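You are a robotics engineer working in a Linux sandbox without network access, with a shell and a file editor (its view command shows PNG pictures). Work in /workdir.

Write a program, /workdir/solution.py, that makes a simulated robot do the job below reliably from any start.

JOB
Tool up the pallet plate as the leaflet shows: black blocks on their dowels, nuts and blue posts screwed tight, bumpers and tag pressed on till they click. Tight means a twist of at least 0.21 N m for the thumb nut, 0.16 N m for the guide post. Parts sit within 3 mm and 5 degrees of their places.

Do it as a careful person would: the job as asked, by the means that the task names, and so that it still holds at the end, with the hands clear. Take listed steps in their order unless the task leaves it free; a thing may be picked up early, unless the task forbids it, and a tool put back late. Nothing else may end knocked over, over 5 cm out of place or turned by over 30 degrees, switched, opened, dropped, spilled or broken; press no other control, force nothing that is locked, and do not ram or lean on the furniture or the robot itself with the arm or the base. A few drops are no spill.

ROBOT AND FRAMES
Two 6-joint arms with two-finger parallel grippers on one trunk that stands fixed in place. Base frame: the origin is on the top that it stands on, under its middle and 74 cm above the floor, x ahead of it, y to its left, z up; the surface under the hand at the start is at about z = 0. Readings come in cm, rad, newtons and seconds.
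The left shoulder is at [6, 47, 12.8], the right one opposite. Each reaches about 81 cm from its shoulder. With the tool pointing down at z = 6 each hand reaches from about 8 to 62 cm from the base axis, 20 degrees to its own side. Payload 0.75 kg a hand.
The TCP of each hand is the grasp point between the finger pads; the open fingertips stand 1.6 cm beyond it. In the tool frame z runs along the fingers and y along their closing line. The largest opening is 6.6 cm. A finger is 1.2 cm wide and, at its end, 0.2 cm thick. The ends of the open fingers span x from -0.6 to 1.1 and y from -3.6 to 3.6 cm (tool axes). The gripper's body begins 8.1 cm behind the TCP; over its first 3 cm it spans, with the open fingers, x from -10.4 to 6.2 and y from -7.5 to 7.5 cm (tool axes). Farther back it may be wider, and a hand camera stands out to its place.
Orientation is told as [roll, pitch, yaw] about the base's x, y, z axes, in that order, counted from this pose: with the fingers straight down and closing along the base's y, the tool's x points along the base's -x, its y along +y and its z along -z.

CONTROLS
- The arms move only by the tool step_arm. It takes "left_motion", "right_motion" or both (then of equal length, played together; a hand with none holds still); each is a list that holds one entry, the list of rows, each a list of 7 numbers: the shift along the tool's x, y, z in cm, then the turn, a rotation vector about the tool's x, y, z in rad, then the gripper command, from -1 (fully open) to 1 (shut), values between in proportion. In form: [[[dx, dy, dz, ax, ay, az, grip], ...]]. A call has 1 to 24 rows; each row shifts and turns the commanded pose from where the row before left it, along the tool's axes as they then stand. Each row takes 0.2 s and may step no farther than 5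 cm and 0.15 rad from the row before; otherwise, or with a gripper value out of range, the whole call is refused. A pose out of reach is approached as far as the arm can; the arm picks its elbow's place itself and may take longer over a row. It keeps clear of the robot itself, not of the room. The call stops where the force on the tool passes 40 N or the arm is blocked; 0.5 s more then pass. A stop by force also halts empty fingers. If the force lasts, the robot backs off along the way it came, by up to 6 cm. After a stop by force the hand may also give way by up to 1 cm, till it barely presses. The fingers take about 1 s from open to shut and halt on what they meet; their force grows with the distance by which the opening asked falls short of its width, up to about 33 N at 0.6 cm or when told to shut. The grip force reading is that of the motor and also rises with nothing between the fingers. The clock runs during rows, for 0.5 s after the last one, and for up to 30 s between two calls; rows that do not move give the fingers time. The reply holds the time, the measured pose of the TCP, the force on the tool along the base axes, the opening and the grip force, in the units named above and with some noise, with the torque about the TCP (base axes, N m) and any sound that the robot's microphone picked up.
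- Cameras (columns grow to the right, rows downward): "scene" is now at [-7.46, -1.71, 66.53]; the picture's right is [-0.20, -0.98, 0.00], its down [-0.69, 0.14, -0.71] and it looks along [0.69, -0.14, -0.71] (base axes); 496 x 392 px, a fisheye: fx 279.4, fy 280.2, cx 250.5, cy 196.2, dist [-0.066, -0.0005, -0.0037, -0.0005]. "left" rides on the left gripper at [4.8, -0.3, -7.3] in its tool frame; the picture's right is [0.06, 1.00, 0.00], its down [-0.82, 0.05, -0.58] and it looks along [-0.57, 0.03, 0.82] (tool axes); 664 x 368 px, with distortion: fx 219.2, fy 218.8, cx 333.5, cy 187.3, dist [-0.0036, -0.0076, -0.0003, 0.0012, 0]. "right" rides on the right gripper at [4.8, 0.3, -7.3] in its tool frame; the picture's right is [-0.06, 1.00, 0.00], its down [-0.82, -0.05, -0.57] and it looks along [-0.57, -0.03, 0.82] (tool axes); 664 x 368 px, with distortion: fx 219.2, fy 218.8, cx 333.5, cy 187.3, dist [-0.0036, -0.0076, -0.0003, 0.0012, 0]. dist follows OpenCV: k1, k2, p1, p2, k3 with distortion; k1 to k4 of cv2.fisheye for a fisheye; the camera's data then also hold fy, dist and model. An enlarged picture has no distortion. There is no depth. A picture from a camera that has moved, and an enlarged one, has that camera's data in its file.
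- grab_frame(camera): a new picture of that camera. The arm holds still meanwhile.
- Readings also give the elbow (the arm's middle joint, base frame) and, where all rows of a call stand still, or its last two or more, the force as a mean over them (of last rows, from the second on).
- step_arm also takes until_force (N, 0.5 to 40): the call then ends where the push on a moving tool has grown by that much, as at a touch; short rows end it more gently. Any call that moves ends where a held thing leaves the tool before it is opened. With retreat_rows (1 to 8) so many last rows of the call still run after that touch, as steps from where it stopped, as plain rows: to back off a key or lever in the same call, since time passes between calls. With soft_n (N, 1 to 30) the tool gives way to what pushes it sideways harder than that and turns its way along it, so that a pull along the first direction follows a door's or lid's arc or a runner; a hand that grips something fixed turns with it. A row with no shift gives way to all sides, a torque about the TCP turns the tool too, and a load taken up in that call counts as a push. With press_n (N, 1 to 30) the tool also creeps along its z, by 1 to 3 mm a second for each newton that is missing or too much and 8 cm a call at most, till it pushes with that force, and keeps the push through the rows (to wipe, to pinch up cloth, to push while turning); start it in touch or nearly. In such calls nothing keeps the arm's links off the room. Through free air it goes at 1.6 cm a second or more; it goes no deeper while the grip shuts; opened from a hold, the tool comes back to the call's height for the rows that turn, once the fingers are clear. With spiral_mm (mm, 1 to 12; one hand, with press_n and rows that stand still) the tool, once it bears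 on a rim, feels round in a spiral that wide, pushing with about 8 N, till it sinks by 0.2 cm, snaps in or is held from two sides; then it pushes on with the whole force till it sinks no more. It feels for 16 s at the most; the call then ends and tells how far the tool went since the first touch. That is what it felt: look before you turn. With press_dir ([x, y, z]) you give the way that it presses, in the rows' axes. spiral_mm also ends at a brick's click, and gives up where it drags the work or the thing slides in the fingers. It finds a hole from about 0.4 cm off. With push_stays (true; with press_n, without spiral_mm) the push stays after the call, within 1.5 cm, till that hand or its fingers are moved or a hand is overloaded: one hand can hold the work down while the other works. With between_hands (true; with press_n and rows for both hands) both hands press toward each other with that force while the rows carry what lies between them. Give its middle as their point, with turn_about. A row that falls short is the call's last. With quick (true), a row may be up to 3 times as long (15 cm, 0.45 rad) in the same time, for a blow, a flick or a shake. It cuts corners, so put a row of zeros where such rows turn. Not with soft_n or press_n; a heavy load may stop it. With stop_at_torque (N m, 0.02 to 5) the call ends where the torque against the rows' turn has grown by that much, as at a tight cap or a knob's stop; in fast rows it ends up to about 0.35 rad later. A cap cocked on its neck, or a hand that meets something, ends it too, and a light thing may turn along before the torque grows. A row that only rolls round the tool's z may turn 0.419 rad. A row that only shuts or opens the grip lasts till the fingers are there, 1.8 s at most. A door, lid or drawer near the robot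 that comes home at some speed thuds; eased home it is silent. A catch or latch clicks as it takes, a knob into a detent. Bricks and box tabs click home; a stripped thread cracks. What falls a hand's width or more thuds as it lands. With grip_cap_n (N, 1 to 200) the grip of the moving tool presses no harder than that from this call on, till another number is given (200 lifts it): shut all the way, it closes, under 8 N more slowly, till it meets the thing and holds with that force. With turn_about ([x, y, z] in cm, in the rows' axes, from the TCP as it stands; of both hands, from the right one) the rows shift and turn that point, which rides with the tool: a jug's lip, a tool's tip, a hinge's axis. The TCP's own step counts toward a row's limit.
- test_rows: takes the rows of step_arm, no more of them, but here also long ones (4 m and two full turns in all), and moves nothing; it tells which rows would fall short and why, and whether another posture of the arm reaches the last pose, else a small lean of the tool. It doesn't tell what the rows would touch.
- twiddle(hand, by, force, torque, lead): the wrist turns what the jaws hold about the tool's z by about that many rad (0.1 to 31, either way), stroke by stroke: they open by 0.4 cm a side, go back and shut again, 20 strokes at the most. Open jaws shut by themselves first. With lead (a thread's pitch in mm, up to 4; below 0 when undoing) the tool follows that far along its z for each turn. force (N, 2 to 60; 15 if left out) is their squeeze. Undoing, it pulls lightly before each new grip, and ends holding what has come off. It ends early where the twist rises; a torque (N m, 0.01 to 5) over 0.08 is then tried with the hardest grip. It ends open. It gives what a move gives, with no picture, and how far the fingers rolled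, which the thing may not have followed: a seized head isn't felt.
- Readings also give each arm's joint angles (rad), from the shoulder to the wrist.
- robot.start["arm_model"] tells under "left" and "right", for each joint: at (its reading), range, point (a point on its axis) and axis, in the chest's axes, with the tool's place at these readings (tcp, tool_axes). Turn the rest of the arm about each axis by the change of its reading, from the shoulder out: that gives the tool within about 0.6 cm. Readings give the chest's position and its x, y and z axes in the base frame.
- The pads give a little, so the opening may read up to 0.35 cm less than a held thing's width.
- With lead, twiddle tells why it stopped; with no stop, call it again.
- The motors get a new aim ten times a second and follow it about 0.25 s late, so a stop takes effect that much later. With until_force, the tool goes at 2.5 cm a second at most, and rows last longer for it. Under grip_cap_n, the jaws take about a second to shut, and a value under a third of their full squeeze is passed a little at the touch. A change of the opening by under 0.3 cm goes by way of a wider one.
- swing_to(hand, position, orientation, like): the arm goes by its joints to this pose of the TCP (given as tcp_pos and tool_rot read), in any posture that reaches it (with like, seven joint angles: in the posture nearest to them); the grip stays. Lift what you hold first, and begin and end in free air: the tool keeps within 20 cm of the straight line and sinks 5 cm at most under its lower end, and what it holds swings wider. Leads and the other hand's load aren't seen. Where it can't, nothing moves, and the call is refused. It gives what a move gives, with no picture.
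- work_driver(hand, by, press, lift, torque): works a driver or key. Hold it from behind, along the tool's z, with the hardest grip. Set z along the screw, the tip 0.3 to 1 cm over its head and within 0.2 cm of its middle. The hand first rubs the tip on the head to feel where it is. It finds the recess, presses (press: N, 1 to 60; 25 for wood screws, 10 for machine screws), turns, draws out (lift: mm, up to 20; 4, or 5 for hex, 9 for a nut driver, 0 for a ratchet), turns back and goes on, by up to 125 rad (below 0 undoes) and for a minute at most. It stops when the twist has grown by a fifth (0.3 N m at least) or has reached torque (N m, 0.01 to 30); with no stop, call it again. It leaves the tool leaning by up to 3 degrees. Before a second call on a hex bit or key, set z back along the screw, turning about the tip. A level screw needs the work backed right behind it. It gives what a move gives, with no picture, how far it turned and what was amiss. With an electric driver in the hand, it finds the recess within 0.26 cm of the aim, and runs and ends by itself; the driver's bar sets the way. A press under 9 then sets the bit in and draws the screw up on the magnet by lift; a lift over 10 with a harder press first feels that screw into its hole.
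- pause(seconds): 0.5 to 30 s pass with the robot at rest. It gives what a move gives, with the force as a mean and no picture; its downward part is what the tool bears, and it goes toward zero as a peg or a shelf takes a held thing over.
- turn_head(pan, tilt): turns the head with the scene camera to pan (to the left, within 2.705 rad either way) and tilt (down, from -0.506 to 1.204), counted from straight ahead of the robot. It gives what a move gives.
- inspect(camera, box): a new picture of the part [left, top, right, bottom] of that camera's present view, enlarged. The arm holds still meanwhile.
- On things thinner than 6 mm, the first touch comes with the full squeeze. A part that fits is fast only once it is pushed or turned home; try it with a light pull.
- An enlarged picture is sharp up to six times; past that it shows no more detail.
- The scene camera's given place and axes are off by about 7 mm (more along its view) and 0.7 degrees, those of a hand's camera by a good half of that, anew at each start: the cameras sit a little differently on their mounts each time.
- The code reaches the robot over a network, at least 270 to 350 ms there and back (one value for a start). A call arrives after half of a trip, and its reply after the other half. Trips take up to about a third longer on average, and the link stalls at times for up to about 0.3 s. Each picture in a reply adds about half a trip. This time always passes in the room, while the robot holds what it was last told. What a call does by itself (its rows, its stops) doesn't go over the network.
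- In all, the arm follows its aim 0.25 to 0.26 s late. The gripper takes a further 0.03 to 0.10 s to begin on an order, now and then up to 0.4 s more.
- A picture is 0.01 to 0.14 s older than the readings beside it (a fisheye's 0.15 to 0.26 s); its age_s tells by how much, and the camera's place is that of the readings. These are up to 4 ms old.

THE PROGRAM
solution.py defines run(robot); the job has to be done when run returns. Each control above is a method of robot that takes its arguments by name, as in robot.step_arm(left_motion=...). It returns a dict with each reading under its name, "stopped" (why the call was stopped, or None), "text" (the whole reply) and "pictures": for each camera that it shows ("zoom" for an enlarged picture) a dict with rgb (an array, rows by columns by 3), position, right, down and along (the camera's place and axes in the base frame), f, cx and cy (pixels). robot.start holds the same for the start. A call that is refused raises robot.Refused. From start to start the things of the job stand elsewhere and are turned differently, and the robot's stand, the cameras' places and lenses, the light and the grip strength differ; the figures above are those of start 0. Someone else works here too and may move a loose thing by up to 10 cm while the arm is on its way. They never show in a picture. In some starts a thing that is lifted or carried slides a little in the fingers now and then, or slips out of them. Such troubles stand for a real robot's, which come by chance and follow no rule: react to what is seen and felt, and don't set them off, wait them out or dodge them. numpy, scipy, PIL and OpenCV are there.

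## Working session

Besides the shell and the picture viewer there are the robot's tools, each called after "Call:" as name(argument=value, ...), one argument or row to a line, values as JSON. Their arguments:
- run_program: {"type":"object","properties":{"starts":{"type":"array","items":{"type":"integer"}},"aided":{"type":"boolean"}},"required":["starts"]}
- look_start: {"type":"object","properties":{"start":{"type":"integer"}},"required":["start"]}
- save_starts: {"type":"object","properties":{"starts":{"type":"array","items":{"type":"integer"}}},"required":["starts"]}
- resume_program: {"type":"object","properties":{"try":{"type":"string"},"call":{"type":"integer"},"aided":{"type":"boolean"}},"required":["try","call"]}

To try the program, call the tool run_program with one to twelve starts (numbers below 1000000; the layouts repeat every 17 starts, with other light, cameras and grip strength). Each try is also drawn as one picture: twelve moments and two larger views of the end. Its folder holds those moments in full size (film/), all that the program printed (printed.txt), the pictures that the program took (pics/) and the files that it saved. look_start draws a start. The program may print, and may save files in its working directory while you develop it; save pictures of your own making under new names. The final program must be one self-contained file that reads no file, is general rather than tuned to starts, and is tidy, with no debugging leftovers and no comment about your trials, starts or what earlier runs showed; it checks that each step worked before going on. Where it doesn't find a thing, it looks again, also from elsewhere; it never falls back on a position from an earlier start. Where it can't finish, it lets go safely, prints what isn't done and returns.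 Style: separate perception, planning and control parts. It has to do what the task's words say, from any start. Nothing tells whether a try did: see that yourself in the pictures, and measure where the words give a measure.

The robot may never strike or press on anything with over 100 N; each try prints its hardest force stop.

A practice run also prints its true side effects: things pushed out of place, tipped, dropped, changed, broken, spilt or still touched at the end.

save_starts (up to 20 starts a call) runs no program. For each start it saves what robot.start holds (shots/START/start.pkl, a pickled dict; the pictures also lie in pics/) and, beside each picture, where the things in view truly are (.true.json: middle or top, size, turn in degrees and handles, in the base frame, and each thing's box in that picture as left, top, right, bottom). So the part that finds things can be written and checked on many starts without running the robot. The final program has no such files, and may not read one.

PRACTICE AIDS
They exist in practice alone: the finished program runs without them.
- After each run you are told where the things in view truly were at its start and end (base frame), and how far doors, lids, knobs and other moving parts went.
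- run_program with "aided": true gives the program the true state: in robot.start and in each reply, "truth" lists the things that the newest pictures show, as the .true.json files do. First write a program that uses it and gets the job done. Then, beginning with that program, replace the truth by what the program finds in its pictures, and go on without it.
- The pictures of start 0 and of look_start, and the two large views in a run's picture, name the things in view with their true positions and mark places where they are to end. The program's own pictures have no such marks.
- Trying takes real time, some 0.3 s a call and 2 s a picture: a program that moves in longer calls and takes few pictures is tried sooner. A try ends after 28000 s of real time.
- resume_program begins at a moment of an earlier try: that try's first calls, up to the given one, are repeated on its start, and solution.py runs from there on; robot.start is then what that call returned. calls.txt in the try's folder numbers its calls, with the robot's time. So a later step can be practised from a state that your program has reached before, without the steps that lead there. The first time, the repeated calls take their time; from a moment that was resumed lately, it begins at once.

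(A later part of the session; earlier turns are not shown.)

```bash
cd /workdir; ls dev dev/src runs | head -150; wc -l dev/src/*.py
```

```text
dev:
a1.py
a2.py
a3.py
a4.py
a5.py
a6.py
aid.py
ba.py
ba0.pkl
ba1.pkl
ba2.py
build.py
cal0.pkl
cal0.py
cal1.py
cal2.py
cal3.py
col.pkl
drift.py
drift2.py
e1.py
e10.py
e11.py
e12.py
e13.py
e2.py
e3.py
e4.py
e5.py
e6.py
e7.py
e8.py
e9.py
ed.py
harness.py
lag.py
lib.py
mk.sh
mont.py
nutfit.py
old_job.py
p1.py
par.pkl
parts.py
prof
replay.py
scale.py
selfc.py
src
src_021
sum.sh
surv.py
t.log
t.py
t1.py
t2.log
t2.py
t3.py
t4.py
t5.py
t6.py
t7.py
tall.py
tall2.py
tall3.py
tfind.py
tplan.py
tr.py
util.py

dev/src:
00_head.py
10_geometry.py
20_shapes.py
25_world.py
30_edges.py
40_find.py
42_survey.py
50_kin.py
52_calib.py
55_plan.py
70_arm.py
75_calibrate.py
80_hand.py
90_job.py

runs:
002_start1
003_start0
004_start0
005_start0
005_start1
005_start3
005_start5
006_start1
007_start1
008_start1
009_start1
010_start1
011_start0
011_start3
012_start1
012_start3
012_start7
013_start1
013_start3
013_start5
013_start7
014_start1
014_start3
014_start5
015_start2
015_start7
015_start9
016_start9
017_start17
017_start18
017_start19
017_start20
017_start21
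017_start22
017_start23
017_start24
017_start25
018_start26
018_start27
018_start28
018_start29
018_start30
018_start31
018_start32
018_start33
019_start0
019_start1
019_start2
020_start0
020_start1
020_start2
020_start3
021_start1
021_start10
021_start11
021_start12
021_start13
021_start14
021_start4
021_start5
021_start6
021_start7
    20 dev/src/00_head.py
   263 dev/src/10_geometry.py
   116 dev/src/20_shapes.py
   161 dev/src/25_world.py
   235 dev/src/30_edges.py
    95 dev/src/40_find.py
   132 dev/src/42_survey.py
    58 dev/src/50_kin.py
    62 dev/src/52_calib.py
   336 dev/src/55_plan.py
   241 dev/src/70_arm.py
    47 dev/src/75_calibrate.py
   321 dev/src/80_hand.py
   220 dev/src/90_job.py
  2307 total
```

```bash
cd /workdir; grep DROP runs/022_start*/log.txt | cut -c1-200; cat dev/e13.py
```

```text
runs/022_start11/log.txt:DROP low block from [ 42.1 -26.3  15.7] level 0.0 -> ([50.3, -23.5, 1.2], 90, 145.0, [0.0, 2.4])
runs/022_start11/log.txt:DROP low block from [16.4 -1.8  2.9] level 0.0 -> ([15.0, -1.5, 1.8], 0, -153.0, [0.0, 3.6])
runs/022_start11/log.txt:DROP tall block from [ 48.5 -17.9   6.8] level 0.0 -> ([47.6, -12.3, 3.6], 90, 76.0, [0.0, 7.2])
runs/022_start11/log.txt:DROP post from [ 23.9 -23.5   8.4] level 0.0 -> ([23.3, -23.8, 6.9], 0, -101.0, [0.0, 13.7])
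runs/022_start11/log.txt:DROP post from [ 37.2 -14.4   4.8] level 0.0 -> ([32.4, -11.2, 2.7], 90, 170.0, [0.9, 4.5])
runs/022_start11/log.txt:DROP pin from [28.3 25.1  5.1] level 0.0 -> ([29.2, 28.0, 0.8], 90, -166.0, [-0.2, 1.7])
runs/022_start11/log.txt:DROP pin from [34.7 10.2  5.3] level 1.2 -> ([35.8, 8.7, 3.4], 0, -97.0, [1.2, 5.6])
runs/022_start11/log.txt:DROP short bar from [39.2 37.2  4.8] level 0.0 -> ([34.1, 40.9, 2.2], 90, 170.0, [0.0, 4.4])
runs/022_start11/log.txt:DROP bumper from [33.7  7.8  7.8] level 1.2 -> ([27.5, 8.5, 2.2], 89, 43.0, [0.8, 3.6])
runs/022_start11/log.txt:DROP bumper from [18.6 16.1  3.9] level 0.0 -> ([18.1, 17.0, 1.0], 180, -122.0, [0.0, 2.0])
runs/022_start11/log.txt:DROP long bar from [15.  25.9  3.8] level 0.0 -> ([13.4, 26.2, 1.1], 0, 6.0, [0.0, 2.2])
runs/022_start11/log.txt:DROP bumper from [ 20.1 -18.8   3. ] level 0.0 -> ([19.2, -19.6, 1.0], 0, -140.0, [0.0, 2.0])
runs/022_start11/log.txt:DROP tag from [22.8  6.6  5.5] level 1.2 -> ([21.5, 12.8, 1.8], 180, -85.0, [1.2, 2.4])
runs/022_start11/log.txt:DROP nut from [37.1 22.4  5.6] level 1.2 -> ([44.6, 20.4, 1.4], 90, -58.0, [-0.3, 3.1])
runs/022_start11/log.txt:DROP bumper from [ 27.4 -22.8  15.6] level 0.0 -> ([28.3, -19.1, 1.0], 89, -165.0, [-0.4, 2.4])
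runs/022_start15/log.txt:DROP low block from [ 10.7 -11.9   2.9] level 0.0 -> ([13.5, -11.5, 1.8], 0, 30.0, [0.0, 3.6])
runs/022_start15/log.txt:DROP low block from [ 53.8 -22.8  10.3] level 0.0 -> ([57.1, -24.3, 1.8], 0, 151.0, [0.0, 3.6])
runs/022_start15/log.txt:DROP tall block from [19.8 -4.3  4.2] level 1.2 -> ([11.8, 0.2, 1.8], 90, 83.0, [0.0, 3.6])
runs/022_start15/log.txt:DROP post from [ 23.7 -23.7   8.5] level 0.0 -> ([24.8, -23.2, 6.9], 0, -74.0, [0.0, 13.7])
runs/022_start15/log.txt:DROP post from [ 33.3 -15.2   4. ] level 1.2 -> ([35.2, -10.2, 2.7], 90, 180.0, [0.9, 4.5])
runs/022_start15/log.txt:DROP pin from [24.9 13.8  5.3] level 1.2 -> ([27.4, 16.8, 3.4], 0, -22.0, [1.2, 5.6])
runs/022_start15/log.txt:DROP pin from [36.6  8.7  5.4] level 1.2 -> ([44.4, 12.1, 0.8], 90, 91.0, [-0.3, 1.8])
runs/022_start15/log.txt:DROP short bar from [15.4 19.6  3.9] level 0.0 -> ([14.7, 22.1, 1.1], 0, 179.0, [0.0, 2.2])
runs/022_start15/log.txt:DROP bumper from [18.7  6.   4.5] level 1.2 -> ([18.4, -1.8, 1.0], 0, -8.0, [0.0, 2.0])
runs/022_start15/log.txt:DROP long bar from [33.9 31.4  5. ] level 0.0 -> ([33.2, 36.3, 1.1], 0, -61.0, [0.0, 2.2])
runs/022_start15/log.txt:DROP tag from [28.  16.4  7.6] level 1.2 -> ([30.7, 21.3, 0.6], 180, -20.0, [0.0, 1.2])
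runs/022_start15/log.txt:DROP bumper from [ 22.2 -21.9  16.1] level 0.0 -> ([23.8, -22.8, 14.7], 0, -45.0, [13.7, 15.7])
runs/022_start15/log.txt:DROP bumper from [ 28.9 -50.5   3.4] level 0.0 -> ([28.1, -57.0, 1.0], 89, -118.0, [-0.4, 2.4])
runs/022_start15/log.txt:DROP bumper from [21.9  9.1  3.6] level 1.2 -> ([19.9, 8.9, 2.2], 0, -143.0, [1.2, 3.2])
runs/022_start15/log.txt:DROP nut from [32.7 14.5  6.3] level 1.2 -> ([32.7, 17.1, 2.0], 180, -19.0, [1.2, 2.7])
runs/022_start15/log.txt:DROP nut from [27.8  9.9  6.7] level 1.2 -> ([27.6, 13.4, 2.0], 0, 167.0, [1.2, 2.7])
runs/022_start16/log.txt:DROP low block from [15.9 -8.9  3.2] level 0.0 -> ([15.7, -9.4, 1.8], 0, -172.0, [0.0, 3.6])
runs/022_start16/log.txt:DROP low block from [ 24.9 -40.1   6.2] level 0.0 -> ([25.5, -43.8, 1.8], 0, -102.0, [0.0, 3.6])
runs/022_start16/log.txt:DROP tall block from [ 48.3 -28.5   8.6] level 0.0 -> ([45.6, -28.7, 3.6], 90, 166.0, [0.0, 7.2])
runs/022_start16/log.txt:DROP post from [ 24.1 -23.4   8.3] level 0.0 -> ([25.8, -23.3, 6.9], 0, -65.0, [0.0, 13.7])
runs/022_start16/log.txt:DROP post from [26.4  0.3  4.9] level 1.2 -> ([29.3, -1.4, 8.1], 0, 0.0, [1.2, 14.9])
runs/022_start16/log.txt:DROP pin from [20.6 16.2  5.4] level 1.2 -> ([21.5, 15.5, 2.0], 90, 93.0, [0.9, 3.0])
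runs/022_start16/log.txt:DROP pin from [40.9 25.4  4.9] level 0.0 -> ([41.0, 26.9, 0.8], 90, 167.0, [-0.3, 1.8])
runs/022_start16/log.txt:DROP bumper from [ 36.2 -20.8   5.8] level 0.8 -> ([41.9, -22.4, 1.0], 90, -172.0, [-0.2, 2.2])
runs/022_start16/log.txt:DROP nut from [33.4 45.3  4.2] level 0.0 -> ([32.7, 49.5, 0.8], 0, 115.0, [0.0, 1.5])
runs/022_start16/log.txt:DROP short bar from [27.7 10.3  6.8] level 1.2 -> ([25.8, 14.1, 3.7], 121, 102.0, [1.2, 6.1])
runs/022_start16/log.txt:DROP bumper from [19.8 22.2  5.6] level 1.2 -> ([36.6, 29.7, 1.0], 0, 100.0, [0.0, 2.0])
runs/022_start16/log.txt:DROP bumper from [ 31.1 -23.1   5.2] level 0.0 -> ([31.8, -22.7, 1.0], 0, 8.0, [0.0, 2.0])
runs/022_start16/log.txt:DROP bumper from [19.3  1.6  6.3] level 1.2 -> ([18.4, 0.3, 1.0], 0, -86.0, [0.0, 2.0])
runs/022_start16/log.txt:DROP tag from [29.1 14.8  8.8] level 1.2 -> ([29.7, 24.8, 1.3], 139, -54.0, [-0.5, 3.1])
runs/022_start4/log.txt:DROP low block from [ 26.4 -11.    3.7] level 1.2 -> ([21.8, -18.2, 2.4], 90, -96.0, [0.0, 4.8])
runs/022_start4/log.txt:DROP low block from [ 9.8 -1.5  2.8] level 0.0 -> ([9.8, -1.5, 1.8], 0, -166.0, [0.0, 3.6])
runs/022_start4/log.txt:DROP tall block from [ 24.  -23.5   8.3] level 0.0 -> ([21.9, -19.6, 1.8], 90, -5.0, [0.0, 3.6])
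runs/022_start4/log.txt:DROP post from [ 32.5 -25.    6. ] level 0.0 -> ([25.2, -30.5, 1.5], 90, 95.0, [-0.6, 3.6])
runs/022_start4/log.txt:DROP post from [31.1 -4.1  4.5] level 1.2 -> ([33.1, -6.7, 8.1], 0, -28.0, [1.2, 14.9])
runs/022_start4/log.txt:DROP pin from [23.9 18.1  5.6] level 1.2 -> ([23.3, 17.1, 2.0], 90, -75.0, [1.1, 2.8])
runs/022_start4/log.txt:DROP pin from [38.6 17.2  5.8] level 0.0 -> ([40.3, 15.6, 0.8], 90, -9.0, [-0.3, 1.8])
runs/022_start4/log.txt:DROP bumper from [ 43.4 -28.6   3.3] level 0.0 -> ([44.2, -30.9, 1.0], 0, 79.0, [0.0, 2.0])
runs/022_start4/log.txt:DROP bumper from [ 15.8 -22.7   4.6] level 0.0 -> ([16.9, -26.8, 1.0], 90, -166.0, [-0.2, 2.1])
runs/022_start4/log.txt:DROP short bar from [30.5 43.8  4.1] level 0.0 -> ([29.8, 46.2, 1.1], 0, -114.0, [0.0, 2.2])
runs/022_start4/log.txt:DROP nut from [36.2 48.3  4.7] level 0.0 -> ([35.9, 50.7, 0.8], 0, 130.0, [0.0, 1.5])
runs/022_start4/log.txt:DROP long bar from [29.4 26.2  5.2] level 0.0 -> ([28.6, 28.5, 1.8], 6, -41.0, [0.0, 3.7])
runs/022_start4/log.txt:DROP bumper from [19.8 22.5  4.5] level 1.2 -> ([20.7, 20.5, 2.2], 0, -76.0, [1.2, 3.2])
runs/022_start4/log.txt:DROP tag from [21.4  6.   4.5] level 1.2 -> ([24.5, 7.1, 1.8], 0, -119.0, [1.2, 2.4])
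runs/022_start4/log.txt:DROP nut from [29.5 18.3  6.7] level 1.2 -> ([32.8, 18.6, 2.0], 0, -159.0, [1.2, 2.7])
runs/022_start5/log.txt:DROP low block from [39.8 -7.6  4. ] level 1.2 -> ([42.5, -9.7, 1.2], 90, -45.0, [0.0, 2.4])
runs/022_start5/log.txt:DROP low block from [16.9 -4.5  4.2] level 0.0 -> ([14.3, -0.9, 2.4], 90, 20.0, [0.0, 4.8])
runs/022_start5/log.txt:DROP tall block from [32.5 -9.6  4.2] level 1.2 -> ([27.4, -9.7, 4.8], 90, 78.0, [1.2, 8.4])
runs/022_start5/log.txt:DROP post from [ 24.  -23.4   8.4] level 0.0 -> ([17.6, -21.3, 1.5], 90, -96.0, [-0.6, 3.5])
runs/022_start5/log.txt:DROP post from [ 37.9 -18.3   3.7] level 0.0 -> ([40.1, -11.6, 3.4], 76, -31.0, [-0.3, 7.0])
runs/022_start5/log.txt:DROP pin from [25.6 19.3  5.3] level 1.2 -> ([25.3, 20.9, 2.0], 90, 175.0, [1.0, 2.9])
runs/022_start5/log.txt:DROP pin from [40.9 14.2  3.9] level 0.0 -> ([45.0, 17.4, 0.8], 90, 167.0, [-0.1, 1.6])
runs/022_start5/log.txt:DROP bumper from [21.5 18.8  4.3] level 1.2 -> ([20.0, 17.2, 2.2], 0, 173.0, [1.2, 3.2])
runs/022_start5/log.txt:DROP short bar from [25.7 19.7  6.1] level 1.2 -> ([24.5, 25.5, 2.0], 10, -129.0, [0.0, 4.1])
runs/022_start5/log.txt:DROP bumper from [ 43.9 -41.3   3. ] level 0.0 -> ([43.1, -50.3, 1.0], 90, -17.0, [-0.2, 2.2])
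runs/022_start5/log.txt:DROP long bar from [21.9 13.6  6.4] level 1.2 -> ([17.1, 14.0, 2.0], 7, -133.0, [0.0, 4.0])
runs/022_start5/log.txt:DROP nut from [31.2 43.7  3.3] level 0.0 -> ([26.7, 43.3, 0.8], 180, -105.0, [0.0, 1.5])
runs/022_start5/log.txt:DROP nut from [48.7 38.4  3.2] level 0.0 -> ([49.4, 39.3, 0.8], 180, 75.0, [0.0, 1.5])
runs/022_start5/log.txt:DROP bumper from [22.3  8.3  5.4] level 1.2 -> ([9.5, -1.5, 1.0], 90, -146.0, [-0.2, 2.1])
runs/022_start5/log.txt:DROP tag from [45.2 23.6 10.6] level 0.0 -> ([45.3, 25.4, 0.6], 0, -13.0, [0.0, 1.2])
runs/022_start6/log.txt:DROP low block from [ 27.4 -20.9   5.6] level 0.0 -> ([29.8, -22.7, 1.8], 0, -16.0, [0.0, 3.6])
runs/022_start6/log.txt:DROP low block from [ 21.5 -10.8   4.6] level 1.2 -> ([19.2, -18.7, 2.4], 90, 132.0, [0.0, 4.8])
runs/022_start6/log.txt:DROP tall block from [ 41.6 -17.1  16.6] level 0.0 -> ([42.9, -18.8, 4.8], 0, 75.0, [0.0, 9.6])
runs/022_start6/log.txt:DROP post from [ 23.9 -23.6   8.8] level 0.0 -> ([24.3, -23.6, 6.9], 0, -63.0, [0.0, 13.7])
runs/022_start6/log.txt:DROP post from [33.3 -6.7  4.3] level 1.2 -> ([34.3, -8.4, 8.1], 0, -13.0, [1.2, 14.9])
runs/022_start6/log.txt:DROP pin from [41.7 36.1  4.6] level 0.0 -> ([43.2, 35.9, 0.8], 90, -5.0, [-0.1, 1.6])
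runs/022_start6/log.txt:DROP pin from [32.  21.5  4.6] level 1.2 -> ([34.3, 27.2, 0.8], 90, -136.0, [-0.3, 1.8])
runs/022_start6/log.txt:DROP bumper from [20.9 15.2  7.1] level 1.2 -> ([20.3, 12.6, 2.2], 0, -128.0, [1.2, 3.2])
runs/022_start6/log.txt:DROP short bar from [23.3 14.7  6.7] level 1.2 -> ([23.3, 14.7, 2.3], 0, -120.0, [1.2, 3.4])
runs/022_start6/log.txt:DROP nut from [31.6 11.9  6.7] level 1.2 -> ([33.8, 14.3, 2.0], 0, -54.0, [1.2, 2.7])
runs/022_start6/log.txt:DROP long bar from [27.2 16.2  6.7] level 1.2 -> ([22.7, 14.6, 4.5], 0, -99.0, [3.4, 5.6])
runs/022_start6/log.txt:DROP bumper from [ 25.4 -23.   16.4] level 0.0 -> ([21.3, -9.7, 2.2], 90, -133.0, [1.0, 3.4])
runs/022_start6/log.txt:DROP bumper from [ 21.7 -26.   11.5] level 0.0 -> ([34.1, -26.8, 1.0], 180, 8.0, [0.0, 2.0])
runs/022_start6/log.txt:DROP bumper from [36.  20.3  4.5] level 1.2 -> ([30.0, 30.7, 1.0], 89, 18.0, [-0.4, 2.4])
runs/022_start6/log.txt:DROP tag from [33.2 28.3  4. ] level 0.0 -> ([32.1, 31.9, 0.6], 0, 122.0, [0.0, 1.2])
runs/022_start7/log.txt:DROP low block from [ 39.7 -18.2   4.1] level 0.0 -> ([42.9, -20.1, 1.8], 0, -111.0, [0.0, 3.6])
runs/022_start7/log.txt:DROP low block from [ 20.8 -15.3   4.3] level 1.2 -> ([25.8, -17.3, 2.9], 70, 104.0, [1.2, 4.7])
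runs/022_start7/log.txt:DROP tall block from [ 18.7 -18.6   7. ] level 1.2 -> ([9.6, -23.4, 3.6], 90, 35.0, [0.0, 7.2])
runs/022_start7/log.txt:DROP post from [ 33.1 -10.2   6.2] level 1.2 -> ([44.8, -3.2, 1.5], 90, 5.0, [-0.5, 3.5])
runs/022_start7/log.txt:DROP post from [25.7 -8.8  4.7] level 1.2 -> ([25.0, -4.7, 2.7], 90, -132.0, [0.6, 4.7])
runs/022_start7/log.txt:DROP pin from [12.6 10.8  4.2] level 0.0 -> ([10.9, 11.8, 2.2], 0, -70.0, [0.0, 4.4])
runs/022_start7/log.txt:DROP pin from [32.7  0.   6.7] level 1.2 -> ([34.1, -0.1, 2.0], 90, -49.0, [0.9, 3.0])
runs/022_start7/log.txt:DROP bumper from [25.5  3.3  6.4] level 1.2 -> ([23.6, 1.2, 2.2], 0, -90.0, [1.2, 3.2])
runs/022_start7/log.txt:DROP bumper from [ 32.  -47.7   3.3] level 0.0 -> ([33.7, -49.5, 1.0], 0, 144.0, [0.0, 2.0])
runs/022_start7/log.txt:DROP nut from [27.7  8.2  6.9] level 1.2 -> ([27.4, 9.0, 2.0], 0, 37.0, [1.2, 2.7])
runs/022_start7/log.txt:DROP bumper from [20.  12.   4.6] level 1.2 -> None
runs/022_start7/log.txt:DROP long bar from [34.1 15.2  4.8] level 0.0 -> ([36.1, 18.0, 1.1], 0, -97.0, [0.0, 2.2])
runs/022_start7/log.txt:DROP tag from [17.4 36.1  2.8] level 0.0 -> ([16.6, 37.4, 0.6], 0, 98.0, [0.0, 1.2])
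runs/022_start7/log.txt:DROP bumper from [ 43.3 -22.    5.6] level 0.0 -> ([56.7, -21.2, 1.0], 89, -112.0, [-0.4, 2.4])
runs/022_start9/log.txt:DROP low block from [ 44.6 -27.2   6.7] level 0.0 -> ([45.5, -24.8, 2.4], 90, -6.0, [0.0, 4.8])
runs/022_start9/log.txt:DROP low block from [  7. -29.  10.] level 0.0 -> ([11.9, -24.5, 1.2], 90, -108.0, [0.0, 2.4])
runs/022_start9/log.txt:DROP tall block from [ 13.5 -18.7   3.6] level 0.0 -> ([12.2, -19.4, 4.8], 0, -19.0, [0.0, 9.6])
runs/022_start9/log.txt:DROP post from [32.9 -9.3  5.5] level 1.2 -> ([34.3, -11.1, 8.1], 0, -115.0, [1.2, 14.9])
runs/022_start9/log.txt:DROP post from [ 35.1 -22.9   4.8] level 1.2 -> ([36.9, -20.8, 2.7], 90, 131.0, [0.6, 4.7])
runs/022_start9/log.txt:DROP pin from [42.9 30.5  3.9] level 0.0 -> ([43.3, 32.4, 2.2], 0, 115.0, [0.0, 4.4])
runs/022_start9/log.txt:DROP pin from [35.1 -0.6  6.7] level 1.2 -> ([32.6, -1.7, 2.0], 90, 101.0, [0.9, 3.0])
runs/022_start9/log.txt:DROP tag from [22.6 28.9  3.1] level 0.0 -> ([19.9, 27.4, 0.6], 180, 148.0, [0.0, 1.2])
runs/022_start9/log.txt:DROP bumper from [30.3  4.7  6.7] level 1.2 -> ([27.5, 2.7, 2.2], 0, -78.0, [1.2, 3.2])
runs/022_start9/log.txt:DROP short bar from [16.3 14.5  4.8] level 0.0 -> ([13.8, 18.4, 1.1], 0, -78.0, [0.0, 2.2])
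runs/022_start9/log.txt:DROP long bar from [42.9 34.1  6.9] level 0.0 -> ([42.4, 37.8, 2.0], 7, -96.0, [0.0, 3.9])
runs/022_start9/log.txt:DROP bumper from [ 22.2 -28.8   3.8] level 0.0 -> ([23.1, -30.3, 1.0], 0, 174.0, [0.0, 2.0])
runs/022_start9/log.txt:DROP bumper from [ 25.6 -25.9   5.7] level 0.0 -> ([28.7, -31.0, 1.0], 88, -17.0, [0.0, 2.0])
runs/022_start9/log.txt:DROP bumper from [20.6  9.9  4.4] level 1.2 -> ([11.8, 5.8, 1.0], 90, -91.0, [-0.2, 2.2])
runs/022_start9/log.txt:DROP nut from [24.6  2.6  5.6] level 1.2 -> ([22.2, 0.6, 2.0], 0, -45.0, [1.2, 2.7])
def run(robot):
    robot=Rec(robot); _robot.append(robot); c0=_time.process_time()
    g=np.random.default_rng(int(abs(robot.start['right_tcp_pos'][0]*1000+robot.start['left_tcp_pos'][1]*777)))
    job=Job(robot); _robot.append(job); w=job.world
    job.persist(job.prepare,2); dump(job)
    order=sorted(STEPS,key=lambda s:{'low block':0,'tall block':1,'post':2,'pin':3}.get(s[0],4+g.random()))
    for kind,place in order:
        seat=w.plate@place; print('==',kind,robot.t); got=[]
        try:
            if not job.persist(lambda: got.append(job.fetch(kind,seat)),3):
                for p in w.loose(kind)[:1]: p.mounted=True
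                continue
            h=got[0]; arm=h.arm; part=h.part; pl=h.planner()
            m=pl.mounting(inverse(h.grasp),seat)[1]
            goal=h.holding_at(raised(m,part.handling.entry+2.2))
            path=paced([arm.wanted,*pl.way(arm.goal,pl.posture(goal),arm.opening,(part.shape,h.grasp))],3.0)
            k=int(g.integers(1,len(path)-1)); arm.add_path(path[:k]); arm.grip=grip_for(min(h.width+1.5,OPEN)); arm.add_path(path[k:k+1]); arm.add_rest(3); arm.run()
            foot=h.held[:3,3]; h.withdraw(); arm.set_opening(OPEN)
            job.use(None); v=job.head.look((*foot[:2],0),40); keep('drop head '+kind,v)
            T=[t for t in truth_list(robot.last) if KINDS.get(t['name'])==kind]
            known=[p.place[:2] for p in w.parts if p.kind==kind and p is not part]
            T=[t for t in T if all(np.linalg.norm(np.array(t['centre'][:2])-q)>2.5 for q in known)]
            t=min(T,key=lambda t:np.linalg.norm(np.array(t['centre'][:2])-foot[:2]),default=None)
            print('DROP',kind,'from',foot.round(1),'level',w.level(foot),'->',t and (t['centre'],t['tilt'],t['yaw'],t['foot_top_z']))
            part.mounted=True
            if t is None: continue
            c=np.array(t['centre']); part.pose=upright(c[0],c[1],w.level(c),np.radians(t['yaw'])+np.pi/2*('bar' in kind))
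            if t['tilt']>3:
                part.pose=upright(c[0],c[1],t['foot_top_z'][1]-part.shape.height)
                keep('drop close '+kind,job.head.look((*c[:2],c[2]),22))
                f=yaw_of(h.planner().facing(pose_of(c))@TOOL_DOWN)
                for dy in (0,1.6,-1.6):
                    h.travel(h.planner().lookout(np.r_[c[:2],0],f+dy,15),OPEN); arm.settle()
                    keep('drop wide '+kind,arm.look(Hand.WIDE))
                    r=max(part.shape.radius,part.shape.height/2)+2.5
                    keep('drop near '+kind,arm.look(points=c+r*np.array([[1,1,0],[-1,1,0],[1,-1,0],[-1,-1,0]])))
                if kind=='post': w.fixtures+=[Thing('snag',upright(c[0]+a,c[1]+b,t['foot_top_z'][1]-2)) for a in (-5,0,5) for b in (-5,0,5)]
            dump(job)
        except Setback as e: print('setback',e)
        except Exception: print(traceback.format_exc())
    print('END',robot.t,'cpu',round(_time.process_time()-c0))
```

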